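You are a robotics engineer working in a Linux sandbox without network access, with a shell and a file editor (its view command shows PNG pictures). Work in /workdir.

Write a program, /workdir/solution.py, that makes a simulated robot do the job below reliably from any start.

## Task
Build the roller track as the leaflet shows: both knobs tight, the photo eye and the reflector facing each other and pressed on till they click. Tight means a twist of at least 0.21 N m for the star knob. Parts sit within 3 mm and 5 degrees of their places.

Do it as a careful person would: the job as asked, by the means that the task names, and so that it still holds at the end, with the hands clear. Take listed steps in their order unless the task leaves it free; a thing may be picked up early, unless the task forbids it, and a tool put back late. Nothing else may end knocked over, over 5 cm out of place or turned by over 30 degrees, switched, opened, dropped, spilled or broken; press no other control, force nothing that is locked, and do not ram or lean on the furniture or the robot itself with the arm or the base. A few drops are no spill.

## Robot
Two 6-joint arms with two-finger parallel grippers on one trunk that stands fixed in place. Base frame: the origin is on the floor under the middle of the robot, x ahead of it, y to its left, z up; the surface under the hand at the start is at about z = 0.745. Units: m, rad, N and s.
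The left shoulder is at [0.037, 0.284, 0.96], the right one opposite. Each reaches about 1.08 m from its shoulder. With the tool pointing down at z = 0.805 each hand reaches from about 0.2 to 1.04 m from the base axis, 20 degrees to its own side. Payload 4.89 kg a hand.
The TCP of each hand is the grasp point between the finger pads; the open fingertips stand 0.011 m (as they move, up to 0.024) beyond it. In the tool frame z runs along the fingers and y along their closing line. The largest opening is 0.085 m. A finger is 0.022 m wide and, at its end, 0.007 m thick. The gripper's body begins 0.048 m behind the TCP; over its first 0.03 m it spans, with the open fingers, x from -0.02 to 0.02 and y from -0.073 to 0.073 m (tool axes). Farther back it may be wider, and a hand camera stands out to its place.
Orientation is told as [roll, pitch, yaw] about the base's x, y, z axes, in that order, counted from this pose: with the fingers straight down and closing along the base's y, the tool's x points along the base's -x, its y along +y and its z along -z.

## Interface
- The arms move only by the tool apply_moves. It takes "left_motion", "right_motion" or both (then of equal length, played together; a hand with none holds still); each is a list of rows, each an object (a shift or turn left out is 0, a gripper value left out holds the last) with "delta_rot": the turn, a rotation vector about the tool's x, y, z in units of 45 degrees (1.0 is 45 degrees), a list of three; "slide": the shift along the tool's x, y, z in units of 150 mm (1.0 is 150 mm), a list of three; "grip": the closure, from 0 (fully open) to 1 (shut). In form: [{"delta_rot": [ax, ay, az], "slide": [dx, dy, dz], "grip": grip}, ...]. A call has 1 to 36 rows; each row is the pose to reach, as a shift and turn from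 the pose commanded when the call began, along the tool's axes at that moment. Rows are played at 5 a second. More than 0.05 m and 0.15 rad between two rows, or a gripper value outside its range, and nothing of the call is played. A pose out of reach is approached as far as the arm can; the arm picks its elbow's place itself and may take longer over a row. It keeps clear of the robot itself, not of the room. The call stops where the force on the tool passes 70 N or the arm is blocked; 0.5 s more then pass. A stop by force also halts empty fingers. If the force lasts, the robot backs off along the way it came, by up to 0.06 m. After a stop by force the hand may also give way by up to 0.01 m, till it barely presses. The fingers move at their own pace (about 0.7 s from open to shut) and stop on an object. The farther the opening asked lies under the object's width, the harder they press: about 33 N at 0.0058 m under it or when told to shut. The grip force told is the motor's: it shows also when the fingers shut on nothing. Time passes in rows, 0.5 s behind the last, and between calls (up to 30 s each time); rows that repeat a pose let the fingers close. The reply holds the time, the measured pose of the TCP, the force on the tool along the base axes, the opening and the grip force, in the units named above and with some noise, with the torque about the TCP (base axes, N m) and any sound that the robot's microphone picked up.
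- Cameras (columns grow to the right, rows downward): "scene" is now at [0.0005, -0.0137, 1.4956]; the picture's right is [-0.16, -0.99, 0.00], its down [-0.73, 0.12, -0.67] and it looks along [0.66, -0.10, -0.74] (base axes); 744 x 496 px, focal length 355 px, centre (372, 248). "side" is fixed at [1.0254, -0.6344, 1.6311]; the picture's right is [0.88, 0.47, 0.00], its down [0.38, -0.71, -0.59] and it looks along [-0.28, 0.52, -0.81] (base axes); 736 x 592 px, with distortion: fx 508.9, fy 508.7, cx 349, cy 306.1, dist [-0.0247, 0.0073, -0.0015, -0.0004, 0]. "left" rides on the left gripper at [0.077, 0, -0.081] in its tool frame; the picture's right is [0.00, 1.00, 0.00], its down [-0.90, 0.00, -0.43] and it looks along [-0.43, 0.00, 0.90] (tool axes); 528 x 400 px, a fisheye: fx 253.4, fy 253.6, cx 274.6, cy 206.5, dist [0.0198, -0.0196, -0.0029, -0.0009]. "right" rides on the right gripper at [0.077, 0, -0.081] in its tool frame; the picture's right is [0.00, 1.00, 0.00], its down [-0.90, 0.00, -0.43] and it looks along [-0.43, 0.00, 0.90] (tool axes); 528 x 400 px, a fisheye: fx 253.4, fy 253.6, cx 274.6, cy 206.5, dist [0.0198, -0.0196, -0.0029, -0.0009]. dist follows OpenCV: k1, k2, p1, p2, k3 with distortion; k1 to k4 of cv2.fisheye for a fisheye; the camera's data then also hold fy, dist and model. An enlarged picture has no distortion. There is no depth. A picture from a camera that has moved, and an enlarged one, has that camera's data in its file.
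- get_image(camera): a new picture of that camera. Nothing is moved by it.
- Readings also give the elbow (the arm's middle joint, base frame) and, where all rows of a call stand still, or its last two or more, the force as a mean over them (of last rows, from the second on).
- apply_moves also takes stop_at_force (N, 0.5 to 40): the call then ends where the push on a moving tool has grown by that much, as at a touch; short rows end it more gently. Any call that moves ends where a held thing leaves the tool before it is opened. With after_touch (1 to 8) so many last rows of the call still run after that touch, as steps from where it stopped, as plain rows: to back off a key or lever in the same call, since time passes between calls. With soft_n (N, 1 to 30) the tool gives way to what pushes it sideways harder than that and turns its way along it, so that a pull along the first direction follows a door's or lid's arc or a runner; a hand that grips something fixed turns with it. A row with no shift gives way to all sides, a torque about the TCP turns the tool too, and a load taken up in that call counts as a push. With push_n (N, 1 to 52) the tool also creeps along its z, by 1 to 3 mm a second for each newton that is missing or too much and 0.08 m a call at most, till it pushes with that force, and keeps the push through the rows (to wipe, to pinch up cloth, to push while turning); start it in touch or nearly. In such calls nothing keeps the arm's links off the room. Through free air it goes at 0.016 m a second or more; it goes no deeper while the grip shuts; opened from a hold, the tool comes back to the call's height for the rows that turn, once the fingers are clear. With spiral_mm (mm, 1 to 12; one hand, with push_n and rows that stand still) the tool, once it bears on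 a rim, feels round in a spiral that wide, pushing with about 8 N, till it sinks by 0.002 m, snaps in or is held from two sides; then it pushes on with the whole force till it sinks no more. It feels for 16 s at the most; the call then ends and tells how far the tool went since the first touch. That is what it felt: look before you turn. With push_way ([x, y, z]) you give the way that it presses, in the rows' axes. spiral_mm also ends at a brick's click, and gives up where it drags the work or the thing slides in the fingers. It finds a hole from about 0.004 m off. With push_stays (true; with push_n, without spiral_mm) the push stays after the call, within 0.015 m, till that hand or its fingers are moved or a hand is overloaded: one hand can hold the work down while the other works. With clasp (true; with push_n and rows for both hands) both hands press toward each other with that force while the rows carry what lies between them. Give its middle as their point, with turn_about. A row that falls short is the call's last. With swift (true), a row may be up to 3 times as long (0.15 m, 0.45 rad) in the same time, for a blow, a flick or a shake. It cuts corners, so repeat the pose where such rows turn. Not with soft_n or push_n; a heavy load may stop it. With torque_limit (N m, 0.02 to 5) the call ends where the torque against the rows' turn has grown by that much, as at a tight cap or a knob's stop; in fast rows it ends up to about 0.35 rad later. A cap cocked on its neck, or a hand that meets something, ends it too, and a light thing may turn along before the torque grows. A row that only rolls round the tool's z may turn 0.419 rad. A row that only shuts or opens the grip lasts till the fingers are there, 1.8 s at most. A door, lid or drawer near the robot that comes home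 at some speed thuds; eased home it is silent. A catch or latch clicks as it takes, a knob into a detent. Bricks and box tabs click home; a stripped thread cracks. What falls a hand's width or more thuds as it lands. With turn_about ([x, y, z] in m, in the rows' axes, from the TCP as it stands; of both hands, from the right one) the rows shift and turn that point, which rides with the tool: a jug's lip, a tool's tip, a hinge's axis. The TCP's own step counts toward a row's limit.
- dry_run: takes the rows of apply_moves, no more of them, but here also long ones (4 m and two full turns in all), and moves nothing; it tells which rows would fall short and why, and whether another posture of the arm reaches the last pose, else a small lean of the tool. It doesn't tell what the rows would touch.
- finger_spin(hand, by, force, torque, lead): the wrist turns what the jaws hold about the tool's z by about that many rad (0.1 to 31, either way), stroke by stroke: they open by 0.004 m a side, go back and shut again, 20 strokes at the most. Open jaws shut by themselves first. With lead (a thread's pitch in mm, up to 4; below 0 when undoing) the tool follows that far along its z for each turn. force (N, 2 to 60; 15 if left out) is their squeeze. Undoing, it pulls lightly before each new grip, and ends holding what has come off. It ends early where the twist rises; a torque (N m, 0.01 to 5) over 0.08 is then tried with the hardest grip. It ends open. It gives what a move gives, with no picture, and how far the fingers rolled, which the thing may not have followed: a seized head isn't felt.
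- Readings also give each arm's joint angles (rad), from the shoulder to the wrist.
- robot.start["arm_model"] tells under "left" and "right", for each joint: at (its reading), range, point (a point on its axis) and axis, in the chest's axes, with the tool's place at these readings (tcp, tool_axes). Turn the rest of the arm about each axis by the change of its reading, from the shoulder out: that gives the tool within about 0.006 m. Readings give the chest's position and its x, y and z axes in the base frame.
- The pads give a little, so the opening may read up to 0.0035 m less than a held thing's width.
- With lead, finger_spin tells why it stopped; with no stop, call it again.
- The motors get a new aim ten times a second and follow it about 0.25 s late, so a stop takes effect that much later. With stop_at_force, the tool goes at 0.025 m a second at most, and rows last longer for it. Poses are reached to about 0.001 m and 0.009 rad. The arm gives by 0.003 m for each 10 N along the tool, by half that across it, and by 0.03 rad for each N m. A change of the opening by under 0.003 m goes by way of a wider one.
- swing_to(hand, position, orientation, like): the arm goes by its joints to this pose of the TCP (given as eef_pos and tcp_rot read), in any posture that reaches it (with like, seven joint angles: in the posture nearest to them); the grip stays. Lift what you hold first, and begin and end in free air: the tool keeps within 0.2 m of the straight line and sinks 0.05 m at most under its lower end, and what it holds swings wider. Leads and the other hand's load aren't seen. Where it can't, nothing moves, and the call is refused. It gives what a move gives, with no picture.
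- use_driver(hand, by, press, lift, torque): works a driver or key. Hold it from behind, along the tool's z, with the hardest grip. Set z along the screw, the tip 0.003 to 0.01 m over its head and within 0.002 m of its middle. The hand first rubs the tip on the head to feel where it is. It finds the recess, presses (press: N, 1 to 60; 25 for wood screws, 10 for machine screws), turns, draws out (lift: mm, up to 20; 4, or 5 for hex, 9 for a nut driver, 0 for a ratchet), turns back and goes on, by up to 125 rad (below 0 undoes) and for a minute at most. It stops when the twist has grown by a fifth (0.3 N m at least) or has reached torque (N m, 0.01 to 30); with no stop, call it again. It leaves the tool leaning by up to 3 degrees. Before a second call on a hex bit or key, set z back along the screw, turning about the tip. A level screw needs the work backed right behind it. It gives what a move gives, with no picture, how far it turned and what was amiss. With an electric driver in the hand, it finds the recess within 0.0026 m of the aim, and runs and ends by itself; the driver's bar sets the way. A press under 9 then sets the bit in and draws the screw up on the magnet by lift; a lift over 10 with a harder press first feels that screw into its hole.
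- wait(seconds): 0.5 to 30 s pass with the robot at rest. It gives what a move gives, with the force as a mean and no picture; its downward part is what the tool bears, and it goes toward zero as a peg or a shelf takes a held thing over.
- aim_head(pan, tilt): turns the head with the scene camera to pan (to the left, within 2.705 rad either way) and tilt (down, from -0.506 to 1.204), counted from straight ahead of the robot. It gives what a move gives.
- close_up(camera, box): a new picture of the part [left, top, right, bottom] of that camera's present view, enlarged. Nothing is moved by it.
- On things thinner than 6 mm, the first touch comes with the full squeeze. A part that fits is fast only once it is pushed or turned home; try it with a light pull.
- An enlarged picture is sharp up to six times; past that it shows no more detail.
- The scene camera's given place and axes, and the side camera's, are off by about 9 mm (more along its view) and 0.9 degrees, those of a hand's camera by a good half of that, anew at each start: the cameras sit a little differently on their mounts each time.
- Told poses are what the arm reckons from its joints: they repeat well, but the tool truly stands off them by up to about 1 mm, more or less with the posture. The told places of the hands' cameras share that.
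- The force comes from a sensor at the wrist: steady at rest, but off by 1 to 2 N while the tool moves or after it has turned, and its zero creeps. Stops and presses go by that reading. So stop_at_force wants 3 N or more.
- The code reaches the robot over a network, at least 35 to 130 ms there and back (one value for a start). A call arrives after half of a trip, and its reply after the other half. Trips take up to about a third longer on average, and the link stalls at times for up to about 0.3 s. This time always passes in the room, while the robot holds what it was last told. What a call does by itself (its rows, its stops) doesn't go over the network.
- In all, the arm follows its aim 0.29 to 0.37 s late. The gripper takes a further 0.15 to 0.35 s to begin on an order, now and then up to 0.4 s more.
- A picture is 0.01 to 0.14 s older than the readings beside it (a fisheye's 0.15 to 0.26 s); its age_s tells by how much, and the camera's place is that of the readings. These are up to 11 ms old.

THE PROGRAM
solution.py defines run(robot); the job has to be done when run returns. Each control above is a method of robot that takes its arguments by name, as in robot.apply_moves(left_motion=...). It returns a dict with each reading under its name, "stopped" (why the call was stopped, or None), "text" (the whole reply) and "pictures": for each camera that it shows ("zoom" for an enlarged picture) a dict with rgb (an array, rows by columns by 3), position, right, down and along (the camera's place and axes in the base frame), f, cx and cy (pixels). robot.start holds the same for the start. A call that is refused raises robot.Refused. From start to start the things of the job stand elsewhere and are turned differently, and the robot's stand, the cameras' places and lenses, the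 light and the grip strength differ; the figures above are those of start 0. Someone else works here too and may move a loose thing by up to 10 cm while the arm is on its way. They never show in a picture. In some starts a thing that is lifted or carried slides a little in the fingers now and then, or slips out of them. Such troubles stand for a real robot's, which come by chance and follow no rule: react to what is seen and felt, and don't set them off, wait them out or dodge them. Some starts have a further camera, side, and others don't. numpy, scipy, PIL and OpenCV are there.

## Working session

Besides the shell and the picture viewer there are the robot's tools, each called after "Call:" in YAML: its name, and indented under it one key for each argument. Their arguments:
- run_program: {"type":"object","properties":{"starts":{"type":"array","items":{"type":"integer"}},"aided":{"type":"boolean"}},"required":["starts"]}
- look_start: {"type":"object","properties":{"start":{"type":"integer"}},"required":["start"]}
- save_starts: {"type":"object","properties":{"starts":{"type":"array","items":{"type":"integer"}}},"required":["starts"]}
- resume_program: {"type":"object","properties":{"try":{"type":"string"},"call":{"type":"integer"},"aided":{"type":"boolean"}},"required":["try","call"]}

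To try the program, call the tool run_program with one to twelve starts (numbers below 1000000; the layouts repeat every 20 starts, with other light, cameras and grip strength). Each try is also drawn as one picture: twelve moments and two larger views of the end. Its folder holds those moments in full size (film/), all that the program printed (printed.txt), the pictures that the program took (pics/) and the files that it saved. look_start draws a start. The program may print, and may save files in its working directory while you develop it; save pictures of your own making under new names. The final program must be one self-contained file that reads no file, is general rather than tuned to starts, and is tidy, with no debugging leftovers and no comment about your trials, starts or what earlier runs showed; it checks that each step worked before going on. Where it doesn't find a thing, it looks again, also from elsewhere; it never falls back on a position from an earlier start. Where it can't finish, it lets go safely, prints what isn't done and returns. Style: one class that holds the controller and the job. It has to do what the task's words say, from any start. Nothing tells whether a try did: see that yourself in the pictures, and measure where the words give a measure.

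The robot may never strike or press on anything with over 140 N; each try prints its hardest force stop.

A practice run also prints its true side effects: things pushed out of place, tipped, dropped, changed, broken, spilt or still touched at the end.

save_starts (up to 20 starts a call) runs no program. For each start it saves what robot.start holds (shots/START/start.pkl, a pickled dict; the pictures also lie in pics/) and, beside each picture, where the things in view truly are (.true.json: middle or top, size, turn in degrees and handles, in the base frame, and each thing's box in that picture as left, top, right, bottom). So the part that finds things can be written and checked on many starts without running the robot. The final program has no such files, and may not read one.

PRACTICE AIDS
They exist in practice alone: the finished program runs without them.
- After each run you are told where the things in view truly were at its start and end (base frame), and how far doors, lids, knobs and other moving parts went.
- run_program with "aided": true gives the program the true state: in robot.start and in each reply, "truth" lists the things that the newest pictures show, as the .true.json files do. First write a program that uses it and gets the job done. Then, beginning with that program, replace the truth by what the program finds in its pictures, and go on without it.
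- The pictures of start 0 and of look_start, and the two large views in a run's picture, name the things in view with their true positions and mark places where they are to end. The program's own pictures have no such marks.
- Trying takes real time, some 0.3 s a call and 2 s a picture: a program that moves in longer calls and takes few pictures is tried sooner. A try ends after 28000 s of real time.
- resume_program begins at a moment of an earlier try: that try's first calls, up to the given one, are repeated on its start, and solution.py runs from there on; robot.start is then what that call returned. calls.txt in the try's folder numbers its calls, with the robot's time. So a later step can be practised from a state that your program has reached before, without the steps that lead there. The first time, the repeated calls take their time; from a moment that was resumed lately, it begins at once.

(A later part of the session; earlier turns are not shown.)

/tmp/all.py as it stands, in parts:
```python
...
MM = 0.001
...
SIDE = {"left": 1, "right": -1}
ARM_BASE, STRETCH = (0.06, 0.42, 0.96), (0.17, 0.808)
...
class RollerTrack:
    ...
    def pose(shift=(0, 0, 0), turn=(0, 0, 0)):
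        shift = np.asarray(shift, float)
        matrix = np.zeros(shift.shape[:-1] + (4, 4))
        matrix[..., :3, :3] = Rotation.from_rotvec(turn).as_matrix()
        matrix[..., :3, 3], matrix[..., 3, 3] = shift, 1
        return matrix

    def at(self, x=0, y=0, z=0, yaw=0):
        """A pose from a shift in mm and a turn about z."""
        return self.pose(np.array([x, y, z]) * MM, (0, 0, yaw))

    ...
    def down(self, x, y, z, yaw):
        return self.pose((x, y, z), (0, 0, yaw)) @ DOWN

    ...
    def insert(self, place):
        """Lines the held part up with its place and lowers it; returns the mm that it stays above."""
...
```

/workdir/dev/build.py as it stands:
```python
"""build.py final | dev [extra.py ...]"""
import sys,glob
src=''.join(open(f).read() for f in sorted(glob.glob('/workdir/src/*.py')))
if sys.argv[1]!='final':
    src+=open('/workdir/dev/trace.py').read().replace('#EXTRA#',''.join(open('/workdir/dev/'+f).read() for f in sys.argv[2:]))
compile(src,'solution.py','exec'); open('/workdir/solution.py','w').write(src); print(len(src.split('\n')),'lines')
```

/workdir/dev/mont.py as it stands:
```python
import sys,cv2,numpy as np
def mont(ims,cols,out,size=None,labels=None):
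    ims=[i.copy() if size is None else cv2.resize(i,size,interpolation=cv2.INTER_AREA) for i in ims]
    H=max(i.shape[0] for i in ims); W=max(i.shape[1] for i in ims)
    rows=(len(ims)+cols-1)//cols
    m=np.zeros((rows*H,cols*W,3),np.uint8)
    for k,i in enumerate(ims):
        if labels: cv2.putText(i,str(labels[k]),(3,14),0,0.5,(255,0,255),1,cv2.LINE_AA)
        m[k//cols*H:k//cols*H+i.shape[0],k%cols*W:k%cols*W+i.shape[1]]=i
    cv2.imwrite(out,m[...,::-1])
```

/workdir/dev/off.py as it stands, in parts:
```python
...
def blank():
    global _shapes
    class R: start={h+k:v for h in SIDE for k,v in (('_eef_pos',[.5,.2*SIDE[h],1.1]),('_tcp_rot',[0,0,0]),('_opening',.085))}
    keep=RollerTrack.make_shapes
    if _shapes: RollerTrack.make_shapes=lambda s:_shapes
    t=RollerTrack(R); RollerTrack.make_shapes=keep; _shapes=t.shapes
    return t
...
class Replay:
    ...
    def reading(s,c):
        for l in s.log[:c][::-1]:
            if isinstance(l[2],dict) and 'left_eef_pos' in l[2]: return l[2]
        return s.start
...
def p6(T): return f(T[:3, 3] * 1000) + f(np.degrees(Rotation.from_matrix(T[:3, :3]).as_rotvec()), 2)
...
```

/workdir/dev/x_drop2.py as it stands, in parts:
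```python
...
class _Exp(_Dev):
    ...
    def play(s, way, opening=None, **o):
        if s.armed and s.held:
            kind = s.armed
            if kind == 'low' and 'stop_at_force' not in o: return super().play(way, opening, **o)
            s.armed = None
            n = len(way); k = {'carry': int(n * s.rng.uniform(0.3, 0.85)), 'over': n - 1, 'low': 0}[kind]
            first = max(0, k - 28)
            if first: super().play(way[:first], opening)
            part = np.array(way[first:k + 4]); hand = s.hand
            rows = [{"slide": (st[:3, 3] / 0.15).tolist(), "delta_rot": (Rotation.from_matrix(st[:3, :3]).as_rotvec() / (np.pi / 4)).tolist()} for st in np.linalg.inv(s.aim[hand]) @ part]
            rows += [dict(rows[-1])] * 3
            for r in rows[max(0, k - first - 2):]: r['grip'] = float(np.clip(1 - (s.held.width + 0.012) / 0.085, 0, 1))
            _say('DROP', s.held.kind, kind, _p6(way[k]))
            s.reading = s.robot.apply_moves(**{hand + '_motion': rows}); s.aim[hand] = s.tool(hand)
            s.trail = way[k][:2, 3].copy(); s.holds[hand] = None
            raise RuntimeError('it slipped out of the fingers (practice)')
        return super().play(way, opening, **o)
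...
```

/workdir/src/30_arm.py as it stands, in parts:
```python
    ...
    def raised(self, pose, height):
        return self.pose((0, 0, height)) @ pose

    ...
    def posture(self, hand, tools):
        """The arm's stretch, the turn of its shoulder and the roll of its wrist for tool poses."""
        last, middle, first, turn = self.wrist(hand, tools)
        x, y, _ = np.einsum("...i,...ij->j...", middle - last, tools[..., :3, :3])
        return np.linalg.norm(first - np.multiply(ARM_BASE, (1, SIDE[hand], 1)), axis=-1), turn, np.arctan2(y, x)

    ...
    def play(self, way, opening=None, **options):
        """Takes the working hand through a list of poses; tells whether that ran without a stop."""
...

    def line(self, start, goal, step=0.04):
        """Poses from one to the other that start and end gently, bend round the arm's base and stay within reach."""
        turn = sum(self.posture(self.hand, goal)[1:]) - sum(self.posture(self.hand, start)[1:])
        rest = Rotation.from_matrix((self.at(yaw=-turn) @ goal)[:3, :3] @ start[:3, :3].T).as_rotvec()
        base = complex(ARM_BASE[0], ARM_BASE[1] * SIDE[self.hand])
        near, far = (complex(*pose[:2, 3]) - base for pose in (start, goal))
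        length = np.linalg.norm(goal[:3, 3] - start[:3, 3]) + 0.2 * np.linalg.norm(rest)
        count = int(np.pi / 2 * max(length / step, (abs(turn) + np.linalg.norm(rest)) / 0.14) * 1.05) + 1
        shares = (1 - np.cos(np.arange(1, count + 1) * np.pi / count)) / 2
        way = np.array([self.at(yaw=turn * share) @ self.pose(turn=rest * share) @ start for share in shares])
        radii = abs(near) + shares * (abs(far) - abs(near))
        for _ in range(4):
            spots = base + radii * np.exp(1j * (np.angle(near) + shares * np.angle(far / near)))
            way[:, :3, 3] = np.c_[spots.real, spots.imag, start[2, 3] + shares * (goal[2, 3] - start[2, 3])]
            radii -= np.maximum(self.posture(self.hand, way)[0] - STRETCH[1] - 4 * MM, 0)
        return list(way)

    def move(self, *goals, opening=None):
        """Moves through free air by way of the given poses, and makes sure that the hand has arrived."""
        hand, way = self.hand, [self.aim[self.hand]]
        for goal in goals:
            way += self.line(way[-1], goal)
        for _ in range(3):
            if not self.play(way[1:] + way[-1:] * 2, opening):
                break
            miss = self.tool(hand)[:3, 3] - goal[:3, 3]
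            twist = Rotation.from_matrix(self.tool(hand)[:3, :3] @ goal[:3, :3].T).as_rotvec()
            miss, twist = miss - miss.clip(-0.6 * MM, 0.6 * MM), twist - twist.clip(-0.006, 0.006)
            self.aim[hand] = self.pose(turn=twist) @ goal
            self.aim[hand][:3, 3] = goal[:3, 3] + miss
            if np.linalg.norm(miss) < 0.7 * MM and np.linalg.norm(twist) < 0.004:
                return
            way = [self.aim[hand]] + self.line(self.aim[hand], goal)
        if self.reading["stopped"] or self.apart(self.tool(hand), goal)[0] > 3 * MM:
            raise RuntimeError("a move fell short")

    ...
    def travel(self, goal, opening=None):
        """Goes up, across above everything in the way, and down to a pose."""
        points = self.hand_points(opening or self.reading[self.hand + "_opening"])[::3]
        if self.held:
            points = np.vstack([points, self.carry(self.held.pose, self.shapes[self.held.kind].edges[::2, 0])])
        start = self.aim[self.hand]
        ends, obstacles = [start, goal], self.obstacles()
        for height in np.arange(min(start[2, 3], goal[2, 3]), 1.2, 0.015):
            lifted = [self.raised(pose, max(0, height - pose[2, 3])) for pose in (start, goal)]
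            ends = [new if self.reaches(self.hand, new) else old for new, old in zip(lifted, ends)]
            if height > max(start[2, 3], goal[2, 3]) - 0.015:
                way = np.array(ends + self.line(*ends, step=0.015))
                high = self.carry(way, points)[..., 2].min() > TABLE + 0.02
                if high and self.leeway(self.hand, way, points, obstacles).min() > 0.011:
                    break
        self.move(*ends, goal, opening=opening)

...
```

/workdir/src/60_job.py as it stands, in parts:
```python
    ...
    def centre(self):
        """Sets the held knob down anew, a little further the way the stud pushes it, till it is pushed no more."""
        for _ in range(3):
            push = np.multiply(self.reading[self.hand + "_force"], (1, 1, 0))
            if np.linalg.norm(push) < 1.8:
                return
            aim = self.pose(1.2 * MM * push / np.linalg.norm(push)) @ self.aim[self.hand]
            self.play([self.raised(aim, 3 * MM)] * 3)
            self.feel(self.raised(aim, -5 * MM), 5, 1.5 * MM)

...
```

```bash
cd /workdir; for r in 020_start85 026_start103 020_start86 021_start86 022_start86 017_start66; do [ -d runs/$r ] && { echo == $r; grep -B7 -A5 "^> tighten" runs/$r/dev.txt | grep "^  #\|LEFT\|fit" | grep -v "{saf: 10}" | sed "s/'stop_at_force'/saf/; s/{'by.*1.0}//; s/stopped in row.*//" | cut -c1-170 | head -44; }; done; grep -h -B1 "LEFT roller" runs/026_start106/dev.txt | cut -c1-150 | head -8
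```

```text
== 020_start85
    fit knob d(0.4 -0.5 -0.0)(0.00 0.00 0.00) e0.71 c0.91 m1.21 n256
    fit track d(-0.0 -0.7 0.2)(0.03 0.03 -0.15) e0.68 c0.96 m1.14 n993
  #224 r   (689.1 164.7 112.9) F(2.2 0.2 -0.3) T(0.01 0.25 0.03) o31.1 g31 
  #225 r  {saf: 6} (688.9 164.8 107.0) F(0.0 0.3 0.0) T(-0.04 -0.01 0.01) o31.1 g31 
  #226 r  {saf: 5} (688.6 166.3 104.6) F(-0.2 2.3 -3.7) T(0.16 0.01 -0.01) o30.8 g31 
< LEFT knob 6.4
  #227 r finger_spin  (689.9 166.1 102.3) F(5.4 0.1 -0.7) T(0.05 0.64 0.06) o47.2 g0 fingers rolled: 18.326 | strokes: 7
  #228 r finger_spin  (689.7 166.1 100.1) F(5.7 0.1 -0.9) T(0.04 0.68 0.05) o47.2 g0 fingers rolled: 15.708 | strokes: 6
  #229 r finger_spin  (689.6 166.0 99.7) F(0.4 0.0 -0.4) T(-0.01 0.04 0.01) o47.2 g0 fingers rolled: 6.702 | strokes: 5 | stopped: the twist at the wrist rose to the torq
  #230 r   (689.6 166.0 99.7) F(0.3 0.1 -0.5) T(-0.01 0.03 0.00) o55.3 g0 
  #231 r   (690.0 165.3 169.3) F(0.1 -0.1 -0.7) T(0.03 0.01 -0.01) o55.3 g0 
    fit knob d(-0.0 -0.1 -0.0)(0.00 0.00 -0.00) e0.67 c0.90 m1.12 n233
    fit track d(1.4 -0.6 0.1)(-0.06 -0.02 0.32) e0.67 c0.91 m1.06 n1347
  #246 l   (599.1 169.3 113.2) F(3.8 -2.8 -6.0) T(0.38 0.55 0.04) o31.7 g31 
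  #247 l  {saf: 6} (599.0 169.3 106.4) F(-0.4 0.5 0.3) T(-0.05 -0.06 0.01) o31.7 g31 
  #248 l  {saf: 5} (598.3 170.2 104.1) F(0.2 0.2 -0.4) T(0.00 0.09 0.02) o31.7 g31 
< LEFT knob 6.0
  #249 l finger_spin  (597.2 169.6 101.7) F(-6.8 5.6 11.6) T(-0.74 -0.96 -0.04) o47.2 g0 fingers rolled: 19.548 | strokes: 7
  #250 l finger_spin  (597.7 169.2 100.3) F(-6.5 6.1 11.6) T(-0.85 -0.93 -0.05) o47.2 g0 fingers rolled: 15.708 | strokes: 6
  #251 l finger_spin  (597.9 168.9 99.6) F(-5.1 5.3 9.5) T(-0.74 -0.75 -0.02) o47.2 g0 fingers rolled: 2.286 | strokes: 3 | stopped: the twist at the wrist rose to the to
  #252 l   (597.9 168.8 99.7) F(-5.8 5.1 9.2) T(-0.71 -0.83 -0.03) o55.3 g0 
  #253 l   (598.1 168.7 169.8) F(-5.7 4.4 9.3) T(-0.63 -0.81 -0.05) o55.3 g0 
== 026_start103
    fit knob d(0.4 0.1 0.0)(-0.00 0.00 0.00) e0.68 c0.88 m1.13 n234
    fit track d(0.5 -0.6 0.2)(0.09 -0.02 0.24) e0.68 c0.90 m1.05 n1020
  #204 r   (476.0 -135.1 112.1) F(-2.8 2.3 -3.4) T(-0.06 -0.40 0.16) o32.0 g22 
  #205 r  {saf: 6} (476.2 -135.3 106.5) F(0.5 -0.3 -0.1) T(0.04 0.07 0.00) o32.0 g22 
  #206 r  {saf: 5} (476.1 -135.2 103.2) F(-0.5 0.2 -0.4) T(0.00 -0.08 -0.01) o31.6 g22 
< LEFT knob 6.1
  #207 r finger_spin  (476.3 -135.0 102.7) F(-0.4 0.1 -0.8) T(0.01 -0.05 0.01) o48.0 g0 fingers rolled: 16.406 | strokes: 6
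  #208 r finger_spin  (476.6 -134.6 101.4) F(-0.9 0.4 -0.5) T(-0.02 -0.11 0.01) o47.6 g0 fingers rolled: 15.708 | strokes: 6
  #209 r finger_spin  (476.3 -134.7 100.8) F(0.0 0.2 -0.1) T(-0.04 0.00 -0.03) o47.6 g0 fingers rolled: 5.288 | strokes: 4 | stopped: the twist at the wrist rose to the t
  #210 r   (476.3 -134.7 100.8) F(-0.1 0.2 0.0) T(-0.05 -0.01 -0.03) o55.6 g0 
  #211 r   (476.9 -135.6 171.1) F(0.7 -0.4 0.1) T(0.03 0.11 -0.04) o55.6 g0 
    fit knob d(0.4 0.2 0.0)(-0.00 0.00 -0.00) e0.70 c0.87 m1.18 n230
    fit track d(-0.2 0.3 0.0)(-0.01 -0.14 -0.26) e0.65 c0.76 m0.95 n1332
  #222 r   (567.4 -134.3 113.1) F(-1.0 0.7 -0.8) T(-0.02 -0.14 0.04) o30.8 g22 
  #223 r  {saf: 6} (568.2 -134.4 107.4) F(0.1 -0.1 -0.3) T(0.03 0.03 0.00) o30.8 g21 
  #224 r  {saf: 5} (568.0 -133.4 103.8) F(1.5 3.8 -2.5) T(0.07 -0.06 -0.01) o30.8 g21 
< LEFT knob 5.8
  #225 r   (568.8 -133.3 107.7) F(0.4 -0.1 -0.4) T(0.01 0.05 -0.02) o30.8 g22 
  #226 r  {saf: 5} (568.6 -133.2 104.0) F(-0.4 -0.1 1.0) T(0.02 -0.06 0.02) o30.8 g22 
  #227 r finger_spin  (567.5 -133.5 101.3) F(-3.1 2.5 -2.9) T(-0.11 -0.44 0.15) o47.2 g0 fingers rolled: 19.199 | strokes: 7
  #228 r finger_spin  (568.0 -133.4 99.7) F(-2.6 2.5 -2.9) T(-0.11 -0.37 0.15) o47.2 g0 fingers rolled: 15.708 | strokes: 6
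  #229 r finger_spin  (568.4 -132.9 99.9) F(-1.0 0.5 -0.4) T(-0.01 -0.14 0.03) o47.2 g0 fingers rolled: 3.927 | strokes: 4 | stopped: the twist at the wrist rose to the t
== 020_start86
    fit knob d(0.2 0.3 0.0)(0.00 -0.00 -0.00) e0.67 c0.80 m1.16 n256
    fit track d(0.4 0.5 0.2)(0.02 -0.06 0.09) e0.69 c0.80 m1.04 n914
  #219 r   (600.9 180.7 112.8) F(2.5 6.8 -0.9) T(-0.96 0.38 0.08) o31.5 g28 
  #220 r  {saf: 6} (600.8 180.7 106.7) F(-0.1 -0.4 0.8) T(0.07 -0.03 0.00) o31.5 g28 
  #221 r  {saf: 5} (602.0 181.0 103.8) F(2.7 1.6 -3.7) T(-0.13 -0.11 0.00) o31.5 g28 
< LEFT knob 5.7
  #222 r finger_spin  (599.2 180.4 103.6) F(-0.1 -0.9 -0.8) T(0.10 0.00 -0.02) o0.0 g22 fingers rolled: 3.316 | strokes: 2 | stopped: the grip shut on nothing
  #223 r finger_spin  (599.2 180.4 103.6) F(-0.2 -0.9 -0.6) T(0.10 -0.04 -0.01) o0.0 g22 fingers rolled: 0.0 | strokes: 0 | stopped: the jaws are shut, and hold nothing
  #224 r finger_spin  (599.2 180.4 103.6) F(-0.5 -1.0 -1.4) T(0.12 -0.07 -0.01) o0.0 g22 fingers rolled: 0.0 | strokes: 0 | stopped: the jaws are shut, and hold nothing
  #225 r finger_spin  (599.2 180.4 103.6) F(-0.7 -0.8 -1.4) T(0.10 -0.09 -0.02) o0.0 g22 fingers rolled: 0.0 | strokes: 0 | stopped: the jaws are shut, and hold nothing
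  #226 r finger_spin  (599.2 180.4 103.6) F(-0.5 -0.8 -1.3) T(0.10 -0.06 -0.03) o0.0 g22 fingers rolled: 0.0 | strokes: 0 | stopped: the jaws are shut, and hold nothing
    fit knob d(-0.1 -0.5 -0.0)(0.00 -0.00 0.01) e0.66 c0.63 m1.09 n256
    fit track d(0.3 -0.2 0.2)(0.04 0.08 0.04) e0.71 c0.83 m1.03 n1264
  #300 l   (603.0 180.9 114.5) F(0.6 0.2 0.9) T(-0.02 0.10 0.04) o31.5 g29 
  #301 l  {saf: 6} (602.7 180.7 107.5) F(-0.3 0.2 0.2) T(-0.05 -0.06 -0.02) o31.5 g29 
  #302 l  {saf: 5} (602.5 180.8 104.4) F(0.1 -0.7 1.0) T(0.08 0.02 -0.01) o31.5 g29 
< LEFT knob 5.8
  #303 l finger_spin  (602.5 180.5 102.8) F(0.5 -0.1 -1.4) T(0.04 0.04 -0.04) o47.5 g0 fingers rolled: 16.755 | strokes: 6
  #304 l finger_spin  (602.4 180.4 100.8) F(0.6 -0.2 -1.2) T(0.02 0.08 -0.05) o47.5 g0 fingers rolled: 15.708 | strokes: 6
  #305 l finger_spin  (602.5 180.5 99.7) F(1.0 -0.5 0.6) T(0.10 0.13 0.02) o47.1 g0 fingers rolled: 5.288 | strokes: 4 | stopped: the twist at the wrist rose to the torqu
  #306 l   (602.5 180.5 99.7) F(0.8 -0.7 1.0) T(0.12 0.12 0.02) o55.1 g0 
  #307 l   (602.9 181.5 169.6) F(0.1 -1.3 0.4) T(0.20 0.00 0.03) o55.1 g0 
    fit knob d(0.4 -0.4 0.0)(0.00 -0.00 -0.00) e0.71 c0.87 m1.22 n260
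    fit track d(0.4 -0.1 0.3)(-0.01 0.10 0.16) e0.70 c0.89 m1.11 n1207
  #317 l   (512.1 195.2 112.7) F(-0.1 -0.5 2.0) T(0.08 0.01 0.10) o31.2 g29 
  #318 l  {saf: 6} (512.1 195.3 106.9) F(0.2 -0.1 -0.7) T(0.01 0.01 -0.03) o31.2 g29 
  #319 l  {saf: 5} (511.8 195.1 103.4) F(0.2 0.5 0.7) T(-0.08 0.05 -0.01) o31.2 g29 
< LEFT knob 5.6
  #320 l finger_spin  (511.4 195.0 101.8) F(0.8 1.1 -5.3) T(-0.12 0.12 -0.16) o47.1 g0 fingers rolled: 18.326 | strokes: 7
  #321 l finger_spin  (511.2 195.0 101.3) F(0.9 0.8 -5.0) T(-0.08 0.13 -0.15) o47.1 g0 fingers rolled: 15.708 | strokes: 6
  #322 l finger_spin  (511.0 194.7 101.6) F(0.0 -0.4 1.6) T(0.05 0.00 0.06) o47.1 g0 fingers rolled: 3.944 | strokes: 4 | stopped: the twist at the wrist rose to the torq
  #323 l   (511.0 194.7 101.6) F(0.2 -0.1 1.9) T(-0.01 0.02 0.07) o55.1 g0 
  #324 l   (511.5 193.8 171.3) F(-0.8 -0.3 2.0) T(0.03 -0.11 0.05) o55.1 g0 
== 021_start86
== 022_start86
  #1 r  {saf: 5} (602.3 181.0 103.8) F(2.2 2.0 -4.0) T(-0.18 -0.15 0.00) o31.5 g29 
  #2 r   (601.2 181.9 108.0) F(-1.3 0.6 -0.6) T(-0.09 -0.18 -0.03) o31.5 g29 
  #3 r  {saf: 5} (601.4 181.8 103.8) F(0.9 -0.7 1.2) T(0.10 0.11 0.01) o31.5 g29 
  #4 r finger_spin  (601.4 181.0 101.5) F(-4.2 -13.4 1.4) T(1.90 -0.63 -0.15) o47.5 g0 fingers rolled: 19.024 | strokes: 7
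  #5 r finger_spin  (601.1 180.9 99.6) F(-4.9 -14.3 1.4) T(2.03 -0.75 -0.11) o47.5 g0 fingers rolled: 15.708 | strokes: 6
  #6 r finger_spin  (601.2 181.0 99.2) F(-0.7 -1.4 -0.7) T(0.20 -0.10 -0.02) o47.1 g0 fingers rolled: 4.119 | strokes: 4 | stopped: the twist at the wrist rose to the tor
== 017_start66
    fit knob d(0.2 0.2 -0.0)(0.00 0.00 -0.00) e0.70 c0.88 m1.14 n117
    fit track d(0.5 1.0 0.9)(-0.04 -0.07 0.25) e0.58 c0.80 m0.91 n1194
  #456 r   (601.1 179.5 113.4) F(1.0 1.8 0.6) T(-0.23 0.21 -0.03) o31.7 g34 
  #457 r  {saf: 6} (601.5 179.5 107.1) F(0.1 0.2 -0.4) T(-0.04 0.00 0.02) o31.7 g34 
  #458 r  {saf: 5} (601.9 180.2 103.5) F(0.0 -0.4 0.8) T(0.08 0.00 -0.01) o31.7 g33 
< LEFT knob 5.1
  #459 r finger_spin  (601.6 180.5 102.6) F(1.8 1.0 1.4) T(-0.11 0.33 -0.05) o47.4 g0 fingers rolled: 16.93 | strokes: 6
  #460 r finger_spin  (602.2 180.4 99.5) F(1.4 0.6 1.0) T(-0.05 0.30 -0.04) o47.4 g0 fingers rolled: 15.708 | strokes: 6
  #461 r finger_spin  (601.8 180.3 99.5) F(-0.4 -1.8 -1.0) T(0.25 -0.09 0.01) o47.4 g0 fingers rolled: 5.463 | strokes: 4 | stopped: the twist at the wrist rose to the to
  #462 r   (601.9 180.3 99.5) F(-0.7 -2.1 -1.3) T(0.29 -0.13 0.00) o55.0 g0 
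  #463 r   (601.4 181.1 169.6) F(-1.1 -1.5 -0.6) T(0.20 -0.17 0.00) o55.0 g0 
    fit knob d(-0.7 0.5 0.0)(-0.00 -0.00 -0.01) e0.34 c0.85 m0.58 n132
    fit track d(-0.7 -0.1 0.7)(-0.07 -0.05 0.03) e0.65 c0.88 m1.02 n932
  #473 r   (509.9 192.6 117.1) F(-1.7 -2.2 -1.7) T(0.26 -0.32 0.03) o30.7 g34 
  #474 r  {saf: 6} (509.9 192.6 111.8) F(-1.1 0.1 -0.4) T(-0.01 -0.16 -0.01) o30.7 g34 
  #475 r  {saf: 5} (510.0 192.9 99.6) F(1.3 0.4 -0.2) T(-0.05 0.18 0.00) o30.7 g34 
< LEFT knob -2.5
  #476 r finger_spin  (511.0 194.1 102.5) F(5.1 4.6 3.3) T(-0.56 0.94 -0.07) o47.4 g0 fingers rolled: 19.024 | strokes: 7
  #477 r finger_spin  (511.0 194.0 107.2) F(0.4 1.2 -0.7) T(-0.15 0.08 -0.01) o16.0 g34 fingers rolled: 6.283 | strokes: 3 | stopped: the grip shut on nothing
  #478 r finger_spin  (510.7 194.2 107.7) F(5.6 5.0 2.9) T(-0.60 1.00 -0.07) o25.0 g0 fingers rolled: 15.708 | strokes: 6
  #479 r finger_spin  (509.9 194.4 107.4) F(3.5 3.0 1.6) T(-0.36 0.63 -0.03) o25.0 g0 fingers rolled: 11.659 | strokes: 6
  #480 r finger_spin  (510.5 194.5 108.1) F(5.6 4.1 2.7) T(-0.47 1.01 -0.06) o25.0 g0 fingers rolled: 17.279 | strokes: 7
  #519 l   (511.8 192.9 129.4) F(0.7 -8.7 2.1) T(1.36 -0.26 -0.08) o46.4 g0 
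  #520 l  {saf: 8} (511.9 192.8 94.3) F(-0.9 0.0 0.5) T(0.00 -0.12 0.01) o46.4 g0 
  #521 l   (511.8 192.8 94.4) F(-0.9 0.0 0.8) T(0.00 -0.13 0.00) o30.7 g34 
  #522 l   (511.9 192.9 94.5) F(-0.7 -0.2 0.3) T(0.04 -0.11 0.01) o30.7 g34 
  #523 l  {saf: 5} (511.9 192.9 94.5) F(0.0 0.2 0.4) T(-0.02 -0.01 0.00) o30.7 g34 
< LEFT knob -3.2
  #524 l finger_spin  (511.0 194.1 95.3) F(0.4 8.7 -1.8) T(-1.35 0.42 0.08) o47.4 g0 fingers rolled: 20.595 | strokes: 7
  #525 l finger_spin  (510.9 193.7 96.8) F(0.8 9.0 -2.5) T(-1.39 0.48 0.08) o47.4 g0 fingers rolled: 15.708 | strokes: 6
  #526 l finger_spin  (511.0 194.5 98.8) F(0.8 9.2 -1.9) T(-1.42 0.50 0.09) o47.4 g0 fingers rolled: 15.708 | strokes: 6
  #527 l finger_spin  (511.6 194.5 101.0) F(0.5 9.2 -2.3) T(-1.42 0.45 0.08) o47.4 g0 fingers rolled: 15.708 | strokes: 6
  #528 l finger_spin  (511.8 195.0 107.0) F(1.0 3.4 -1.1) T(-0.54 0.29 0.02) o16.0 g34 fingers rolled: 12.566 | strokes: 5 | stopped: the grip shut on nothing
  #571 l   (510.7 193.4 129.9) F(1.5 7.9 -2.4) T(-1.21 0.54 0.06) o46.1 g0 
  #572 l  {saf: 8} (511.3 193.2 94.8) F(-0.3 -1.0 0.2) T(0.13 -0.05 0.00) o46.1 g0 
  #573 l   (511.3 193.2 94.8) F(-0.3 -0.6 0.0) T(0.08 -0.05 0.00) o32.0 g34 
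  #574 l   (511.1 193.2 95.1) F(-0.1 0.0 0.6) T(0.03 -0.04 0.00) o32.0 g34 
  #575 l  {saf: 5} (511.1 193.1 95.1) F(0.2 0.4 1.1) T(-0.02 0.02 0.00) o32.0 g34 
< LEFT knob -3.0
  #576 l finger_spin  (511.3 194.2 98.8) F(0.1 1.9 -0.9) T(-0.29 0.06 -0.01) o48.0 g0 fingers rolled: 16.93 | strokes: 6
  #577 l finger_spin  (511.5 194.4 102.8) F(0.7 1.3 -0.4) T(-0.20 0.15 -0.01) o47.7 g0 fingers rolled: 15.708 | strokes: 6
  #578 l finger_spin  (511.0 194.1 106.8) F(-0.2 -3.4 1.0) T(0.55 -0.15 -0.04) o15.4 g34 fingers rolled: 3.316 | strokes: 2 | stopped: the grip shut on nothing
  #579 l finger_spin  (510.4 193.5 108.0) F(0.7 1.9 -0.7) T(-0.29 0.17 -0.01) o24.0 g0 fingers rolled: 15.708 | strokes: 6
  #580 l finger_spin  (510.4 194.4 107.8) F(0.5 1.9 -0.1) T(-0.29 0.13 -0.02) o22.7 g0 fingers rolled: 12.566 | strokes: 5
  #84 l  {'stop_at_force': 5} (522.4 -43.5 62.9) F(-0.1 0.0 -0.3) T(-0.04 -0.04 -0.02) o23.2 g37 stopped in row 14 (left hand): FORCE
< LEFT roller 0.6
--
  #102 l  {'stop_at_force': 5} (528.1 -1.7 62.8) F(0.1 -0.2 -0.1) T(-0.01 -0.05 -0.03) o23.2 g37 stopped in row 14 (left hand): FORCE
< LEFT roller 0.3
--
  #119 l  {'stop_at_force': 5} (534.2 40.1 59.8) F(-0.6 0.1 0.5) T(0.00 -0.08 -0.01) o23.6 g37 stopped in row 14 (left hand): FORCE
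< LEFT roller -0.4
```

```bash
cd /workdir; cp -r src dev/src_026; python3 - <<'E'
import re
p='src/30_arm.py'; s=open(p).read()
old=s[s.index('    def line(self'):s.index('    def move(self')]
new='''    def drawn_in(self, tools, slack=0):
        """Tool poses, shifted toward the arm's base by as much as they lie beyond its stretch."""
        tools = np.array(tools)
        for _ in range(3):
            out = tools[..., :2, 3] - (ARM_BASE[0], ARM_BASE[1] * SIDE[self.hand])
            excess = np.maximum(self.posture(self.hand, tools)[0] - STRETCH[1] - slack, 0)
            tools[..., :2, 3] -= out * (excess / np.linalg.norm(out, axis=-1))[..., None]
        return tools

    def line(self, start, goal, step=0.04):
        """Poses from one to the other that start and end gently, bend round the arm's base and stay within reach."""
        turn = sum(self.posture(self.hand, goal)[1:]) - sum(self.posture(self.hand, start)[1:])
        rest = Rotation.from_matrix((self.at(yaw=-turn) @ goal)[:3, :3] @ start[:3, :3].T).as_rotvec()
        base = complex(ARM_BASE[0], ARM_BASE[1] * SIDE[self.hand])
        near, far = (complex(*pose[:2, 3]) - base for pose in (start, goal))
        length = np.linalg.norm(goal[:3, 3] - start[:3, 3]) + 0.2 * np.linalg.norm(rest)
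        count = int(np.pi / 2 * max(length / step, (abs(turn) + np.linalg.norm(rest)) / 0.14) * 1.05) + 1
        shares = (1 - np.cos(np.arange(1, count + 1) * np.pi / count)) / 2
        way = np.array([self.at(yaw=turn * share) @ self.pose(turn=rest * share) @ start for share in shares])
        radii = abs(near) + shares * (abs(far) - abs(near))
        spots = base + radii * np.exp(1j * (np.angle(near) + shares * np.angle(far / near)))
        way[:, :3, 3] = np.c_[spots.real, spots.imag, start[2, 3] + shares * (goal[2, 3] - start[2, 3])]
        return list(self.drawn_in(way, 4 * MM))

'''
s=s.replace(old,new)
s=s.replace('''        start = self.aim[self.hand]
        ends, obstacles = [start, goal], self.obstacles()
''','''        start, goal = self.aim[self.hand], self.drawn_in(goal)
        ends, obstacles = [start, goal], self.obstacles()
''')
s=s.replace('"""Goes up, across above everything in the way, and down to a pose."""','"""Goes up, across above everything in the way, and down to a pose, or as near as the arm stretches."""')
open(p,'w').write(s)
p='src/60_job.py'; s=open(p).read()
old=s[s.index('            push = np.multiply(self.reading'):s.index('            self.play([self.raised(aim, 3 * MM)] * 3)')]
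new='''            force = np.array(self.reading[self.hand + "_force"])
            if np.linalg.norm(force) < 2:
                return
            aim = self.at(*1.2 * force[:2] / max(np.linalg.norm(force[:2]), 1.5)) @ self.aim[self.hand]
'''
s=s.replace(old,new)
open(p,'w').write(s)
E
diff -r dev/src_026 src; cat dev/smoke.py | head -40; cat /tmp/t6.py | head -30
```

```text
diff -r dev/src_026/30_arm.py src/30_arm.py
89a90,98
>     def drawn_in(self, tools, slack=0):
>         """Tool poses, shifted toward the arm's base by as much as they lie beyond its stretch."""
>         tools = np.array(tools)
>         for _ in range(3):
>             out = tools[..., :2, 3] - (ARM_BASE[0], ARM_BASE[1] * SIDE[self.hand])
>             excess = np.maximum(self.posture(self.hand, tools)[0] - STRETCH[1] - slack, 0)
>             tools[..., :2, 3] -= out * (excess / np.linalg.norm(out, axis=-1))[..., None]
>         return tools
> 
101,105c110,112
<         for _ in range(4):
<             spots = base + radii * np.exp(1j * (np.angle(near) + shares * np.angle(far / near)))
<             way[:, :3, 3] = np.c_[spots.real, spots.imag, start[2, 3] + shares * (goal[2, 3] - start[2, 3])]
<             radii -= np.maximum(self.posture(self.hand, way)[0] - STRETCH[1] - 4 * MM, 0)
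<         return list(way)
---
>         spots = base + radii * np.exp(1j * (np.angle(near) + shares * np.angle(far / near)))
>         way[:, :3, 3] = np.c_[spots.real, spots.imag, start[2, 3] + shares * (goal[2, 3] - start[2, 3])]
>         return list(self.drawn_in(way, 4 * MM))
135c142
<         """Goes up, across above everything in the way, and down to a pose."""
---
>         """Goes up, across above everything in the way, and down to a pose, or as near as the arm stretches."""
139c146
<         start = self.aim[self.hand]
---
>         start, goal = self.aim[self.hand], self.drawn_in(goal)
diff -r dev/src_026/60_job.py src/60_job.py
271,272c271,272
<             push = np.multiply(self.reading[self.hand + "_force"], (1, 1, 0))
<             if np.linalg.norm(push) < 1.8:
---
>             force = np.array(self.reading[self.hand + "_force"])
>             if np.linalg.norm(force) < 2:
274c274
<             aim = self.pose(1.2 * MM * push / np.linalg.norm(push)) @ self.aim[self.hand]
---
>             aim = self.at(*1.2 * force[:2] / max(np.linalg.norm(force[:2]), 1.5)) @ self.aim[self.hand]
"""smoke.py RUN [ncalls]: plays the current dev build against a run's logged replies, as long as the calls keep their kind"""
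import sys,os,pickle,glob,cv2,numpy as np
sys.path.insert(0,'/workdir/dev'); from shots import load
d=glob.glob('/workdir/runs/'+sys.argv[1]+'*')[0]; st,log,_,pic=load(d); N=int(sys.argv[2]) if len(sys.argv)>2 else 10**9
s0=pickle.load(open('/workdir/shots/0/start.pkl','rb')); st['pictures']=s0['pictures']
class End(BaseException): pass
class Robot:
    start=st; i=0
    class Refused(Exception): pass
    def __getattr__(s,name):
        def call(**kw):
            if s.i>=min(N,len(log)): raise End('end of log')
            n,k,r=log[s.i]
            if n!=name:
                if name=='apply_moves' and s.last: return s.last
                while log[s.i][0]!=name and s.i<len(log)-1: s.i+=1
                n,k,r=log[s.i]
            s.i+=1; r=dict(r)
            if name=='close_up': r['pictures']={'zoom':dict(r['pictures']['zoom'],rgb=cv2.imread(pic[s.i])[...,::-1])}
            else: s.last=r
            return r
        return call
os.makedirs('/tmp/smoke',exist_ok=True); os.chdir('/tmp/smoke'); G={}; exec(open('/workdir/solution.py').read(),G); R=Robot(); R.last=None
try: G['run'](R)
except End as e: print('stopped at call',R.i,e)
import sys; sys.path.insert(0,'/workdir/dev')
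from off import *
t=blank()
def rows(R,c):
    l=R.log[c-1]; hand=[k for k in l[1] if 'motion' in k][0].split('_')[0]
    t.reading=R.reading(c-1); A=t.tool(hand)
    W=np.array([A@t.pose(np.array(r['slide'])*.15,np.array(r['delta_rot'])*np.pi/4) for r in l[1][hand+'_motion']])
    t.reading=l[2]; return hand,W,t.tool(hand),l[2]
R=Replay('025_start98')
for c in (259,260,261,336,337,338):
    if R.log[c-1][0]!='apply_moves': continue
    hand,W,got,r=rows(R,c)
    print(c,hand,len(W),'got',p6(got),'want',p6(W[-1]),r['stopped'],r[hand+'_joint angles'], r['text'][-150:].replace('\n','|'))
    print('   ',[f(t.posture(hand,w),2) for w in W[::5]])
# how often does a chunk end away from its aim, over all logs
for d in sorted(glob.glob('/workdir/runs/02[05]_*')+glob.glob('/workdir/runs/019_*')):
    if not os.path.exists(d+'/log.pkl'): continue
    R=Replay(os.path.basename(d)); worst=[]
    for c,l in enumerate(R.log,1):
        if l[0]!='apply_moves' or not isinstance(l[2],dict): continue
        hand,W,got,r=rows(R,c); s,_,roll=t.posture(hand,W)
        if s.max()>0.812 or np.abs(roll).max()>2.95: worst.append('%d:%.3f/%.2f/%.0f'%(c,s.max(),np.abs(roll).max(),1000*t.apart(W[-1],got)[0]))
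    print(os.path.basename(d),' '.join(worst))
```

```bash
cd /workdir; python3 dev/build.py dev && OMP_NUM_THREADS=1 timeout 500 python3 dev/smoke.py 016_start48 40 2>&1 | tail -5; cat > /tmp/r4.py <<'E'
import sys; sys.path.insert(0,'/workdir/dev')
from off import *
t=blank(); t.hand='left'
g=t.down(0.6676,-0.2472,0.925,0)
print(t.posture('left',g)[0], p6(t.drawn_in(g)), t.posture('left',t.drawn_in(g))[0])
w=t.line(t.down(0.86,0.2,1.07,2.3),t.drawn_in(g)); print(len(w), t.posture('left',np.array(w))[0].max(), p6(w[-1]))
print(t.at(*1.2*np.array([-.9,1.3])/max(1.58,1.5))[:3,3])
E
OMP_NUM_THREADS=1 python3 /tmp/r4.py
```

```text
1528 lines
stopped at call 40 end of log
0.8189912196899187 (660.0 -238.9 925.0)(0.00 180.00 0.00) 0.8080001193600703
28 0.8080001193600703 (660.0 -238.9 925.0)(0.00 180.00 0.00)
[-0.  0.  0.]
```

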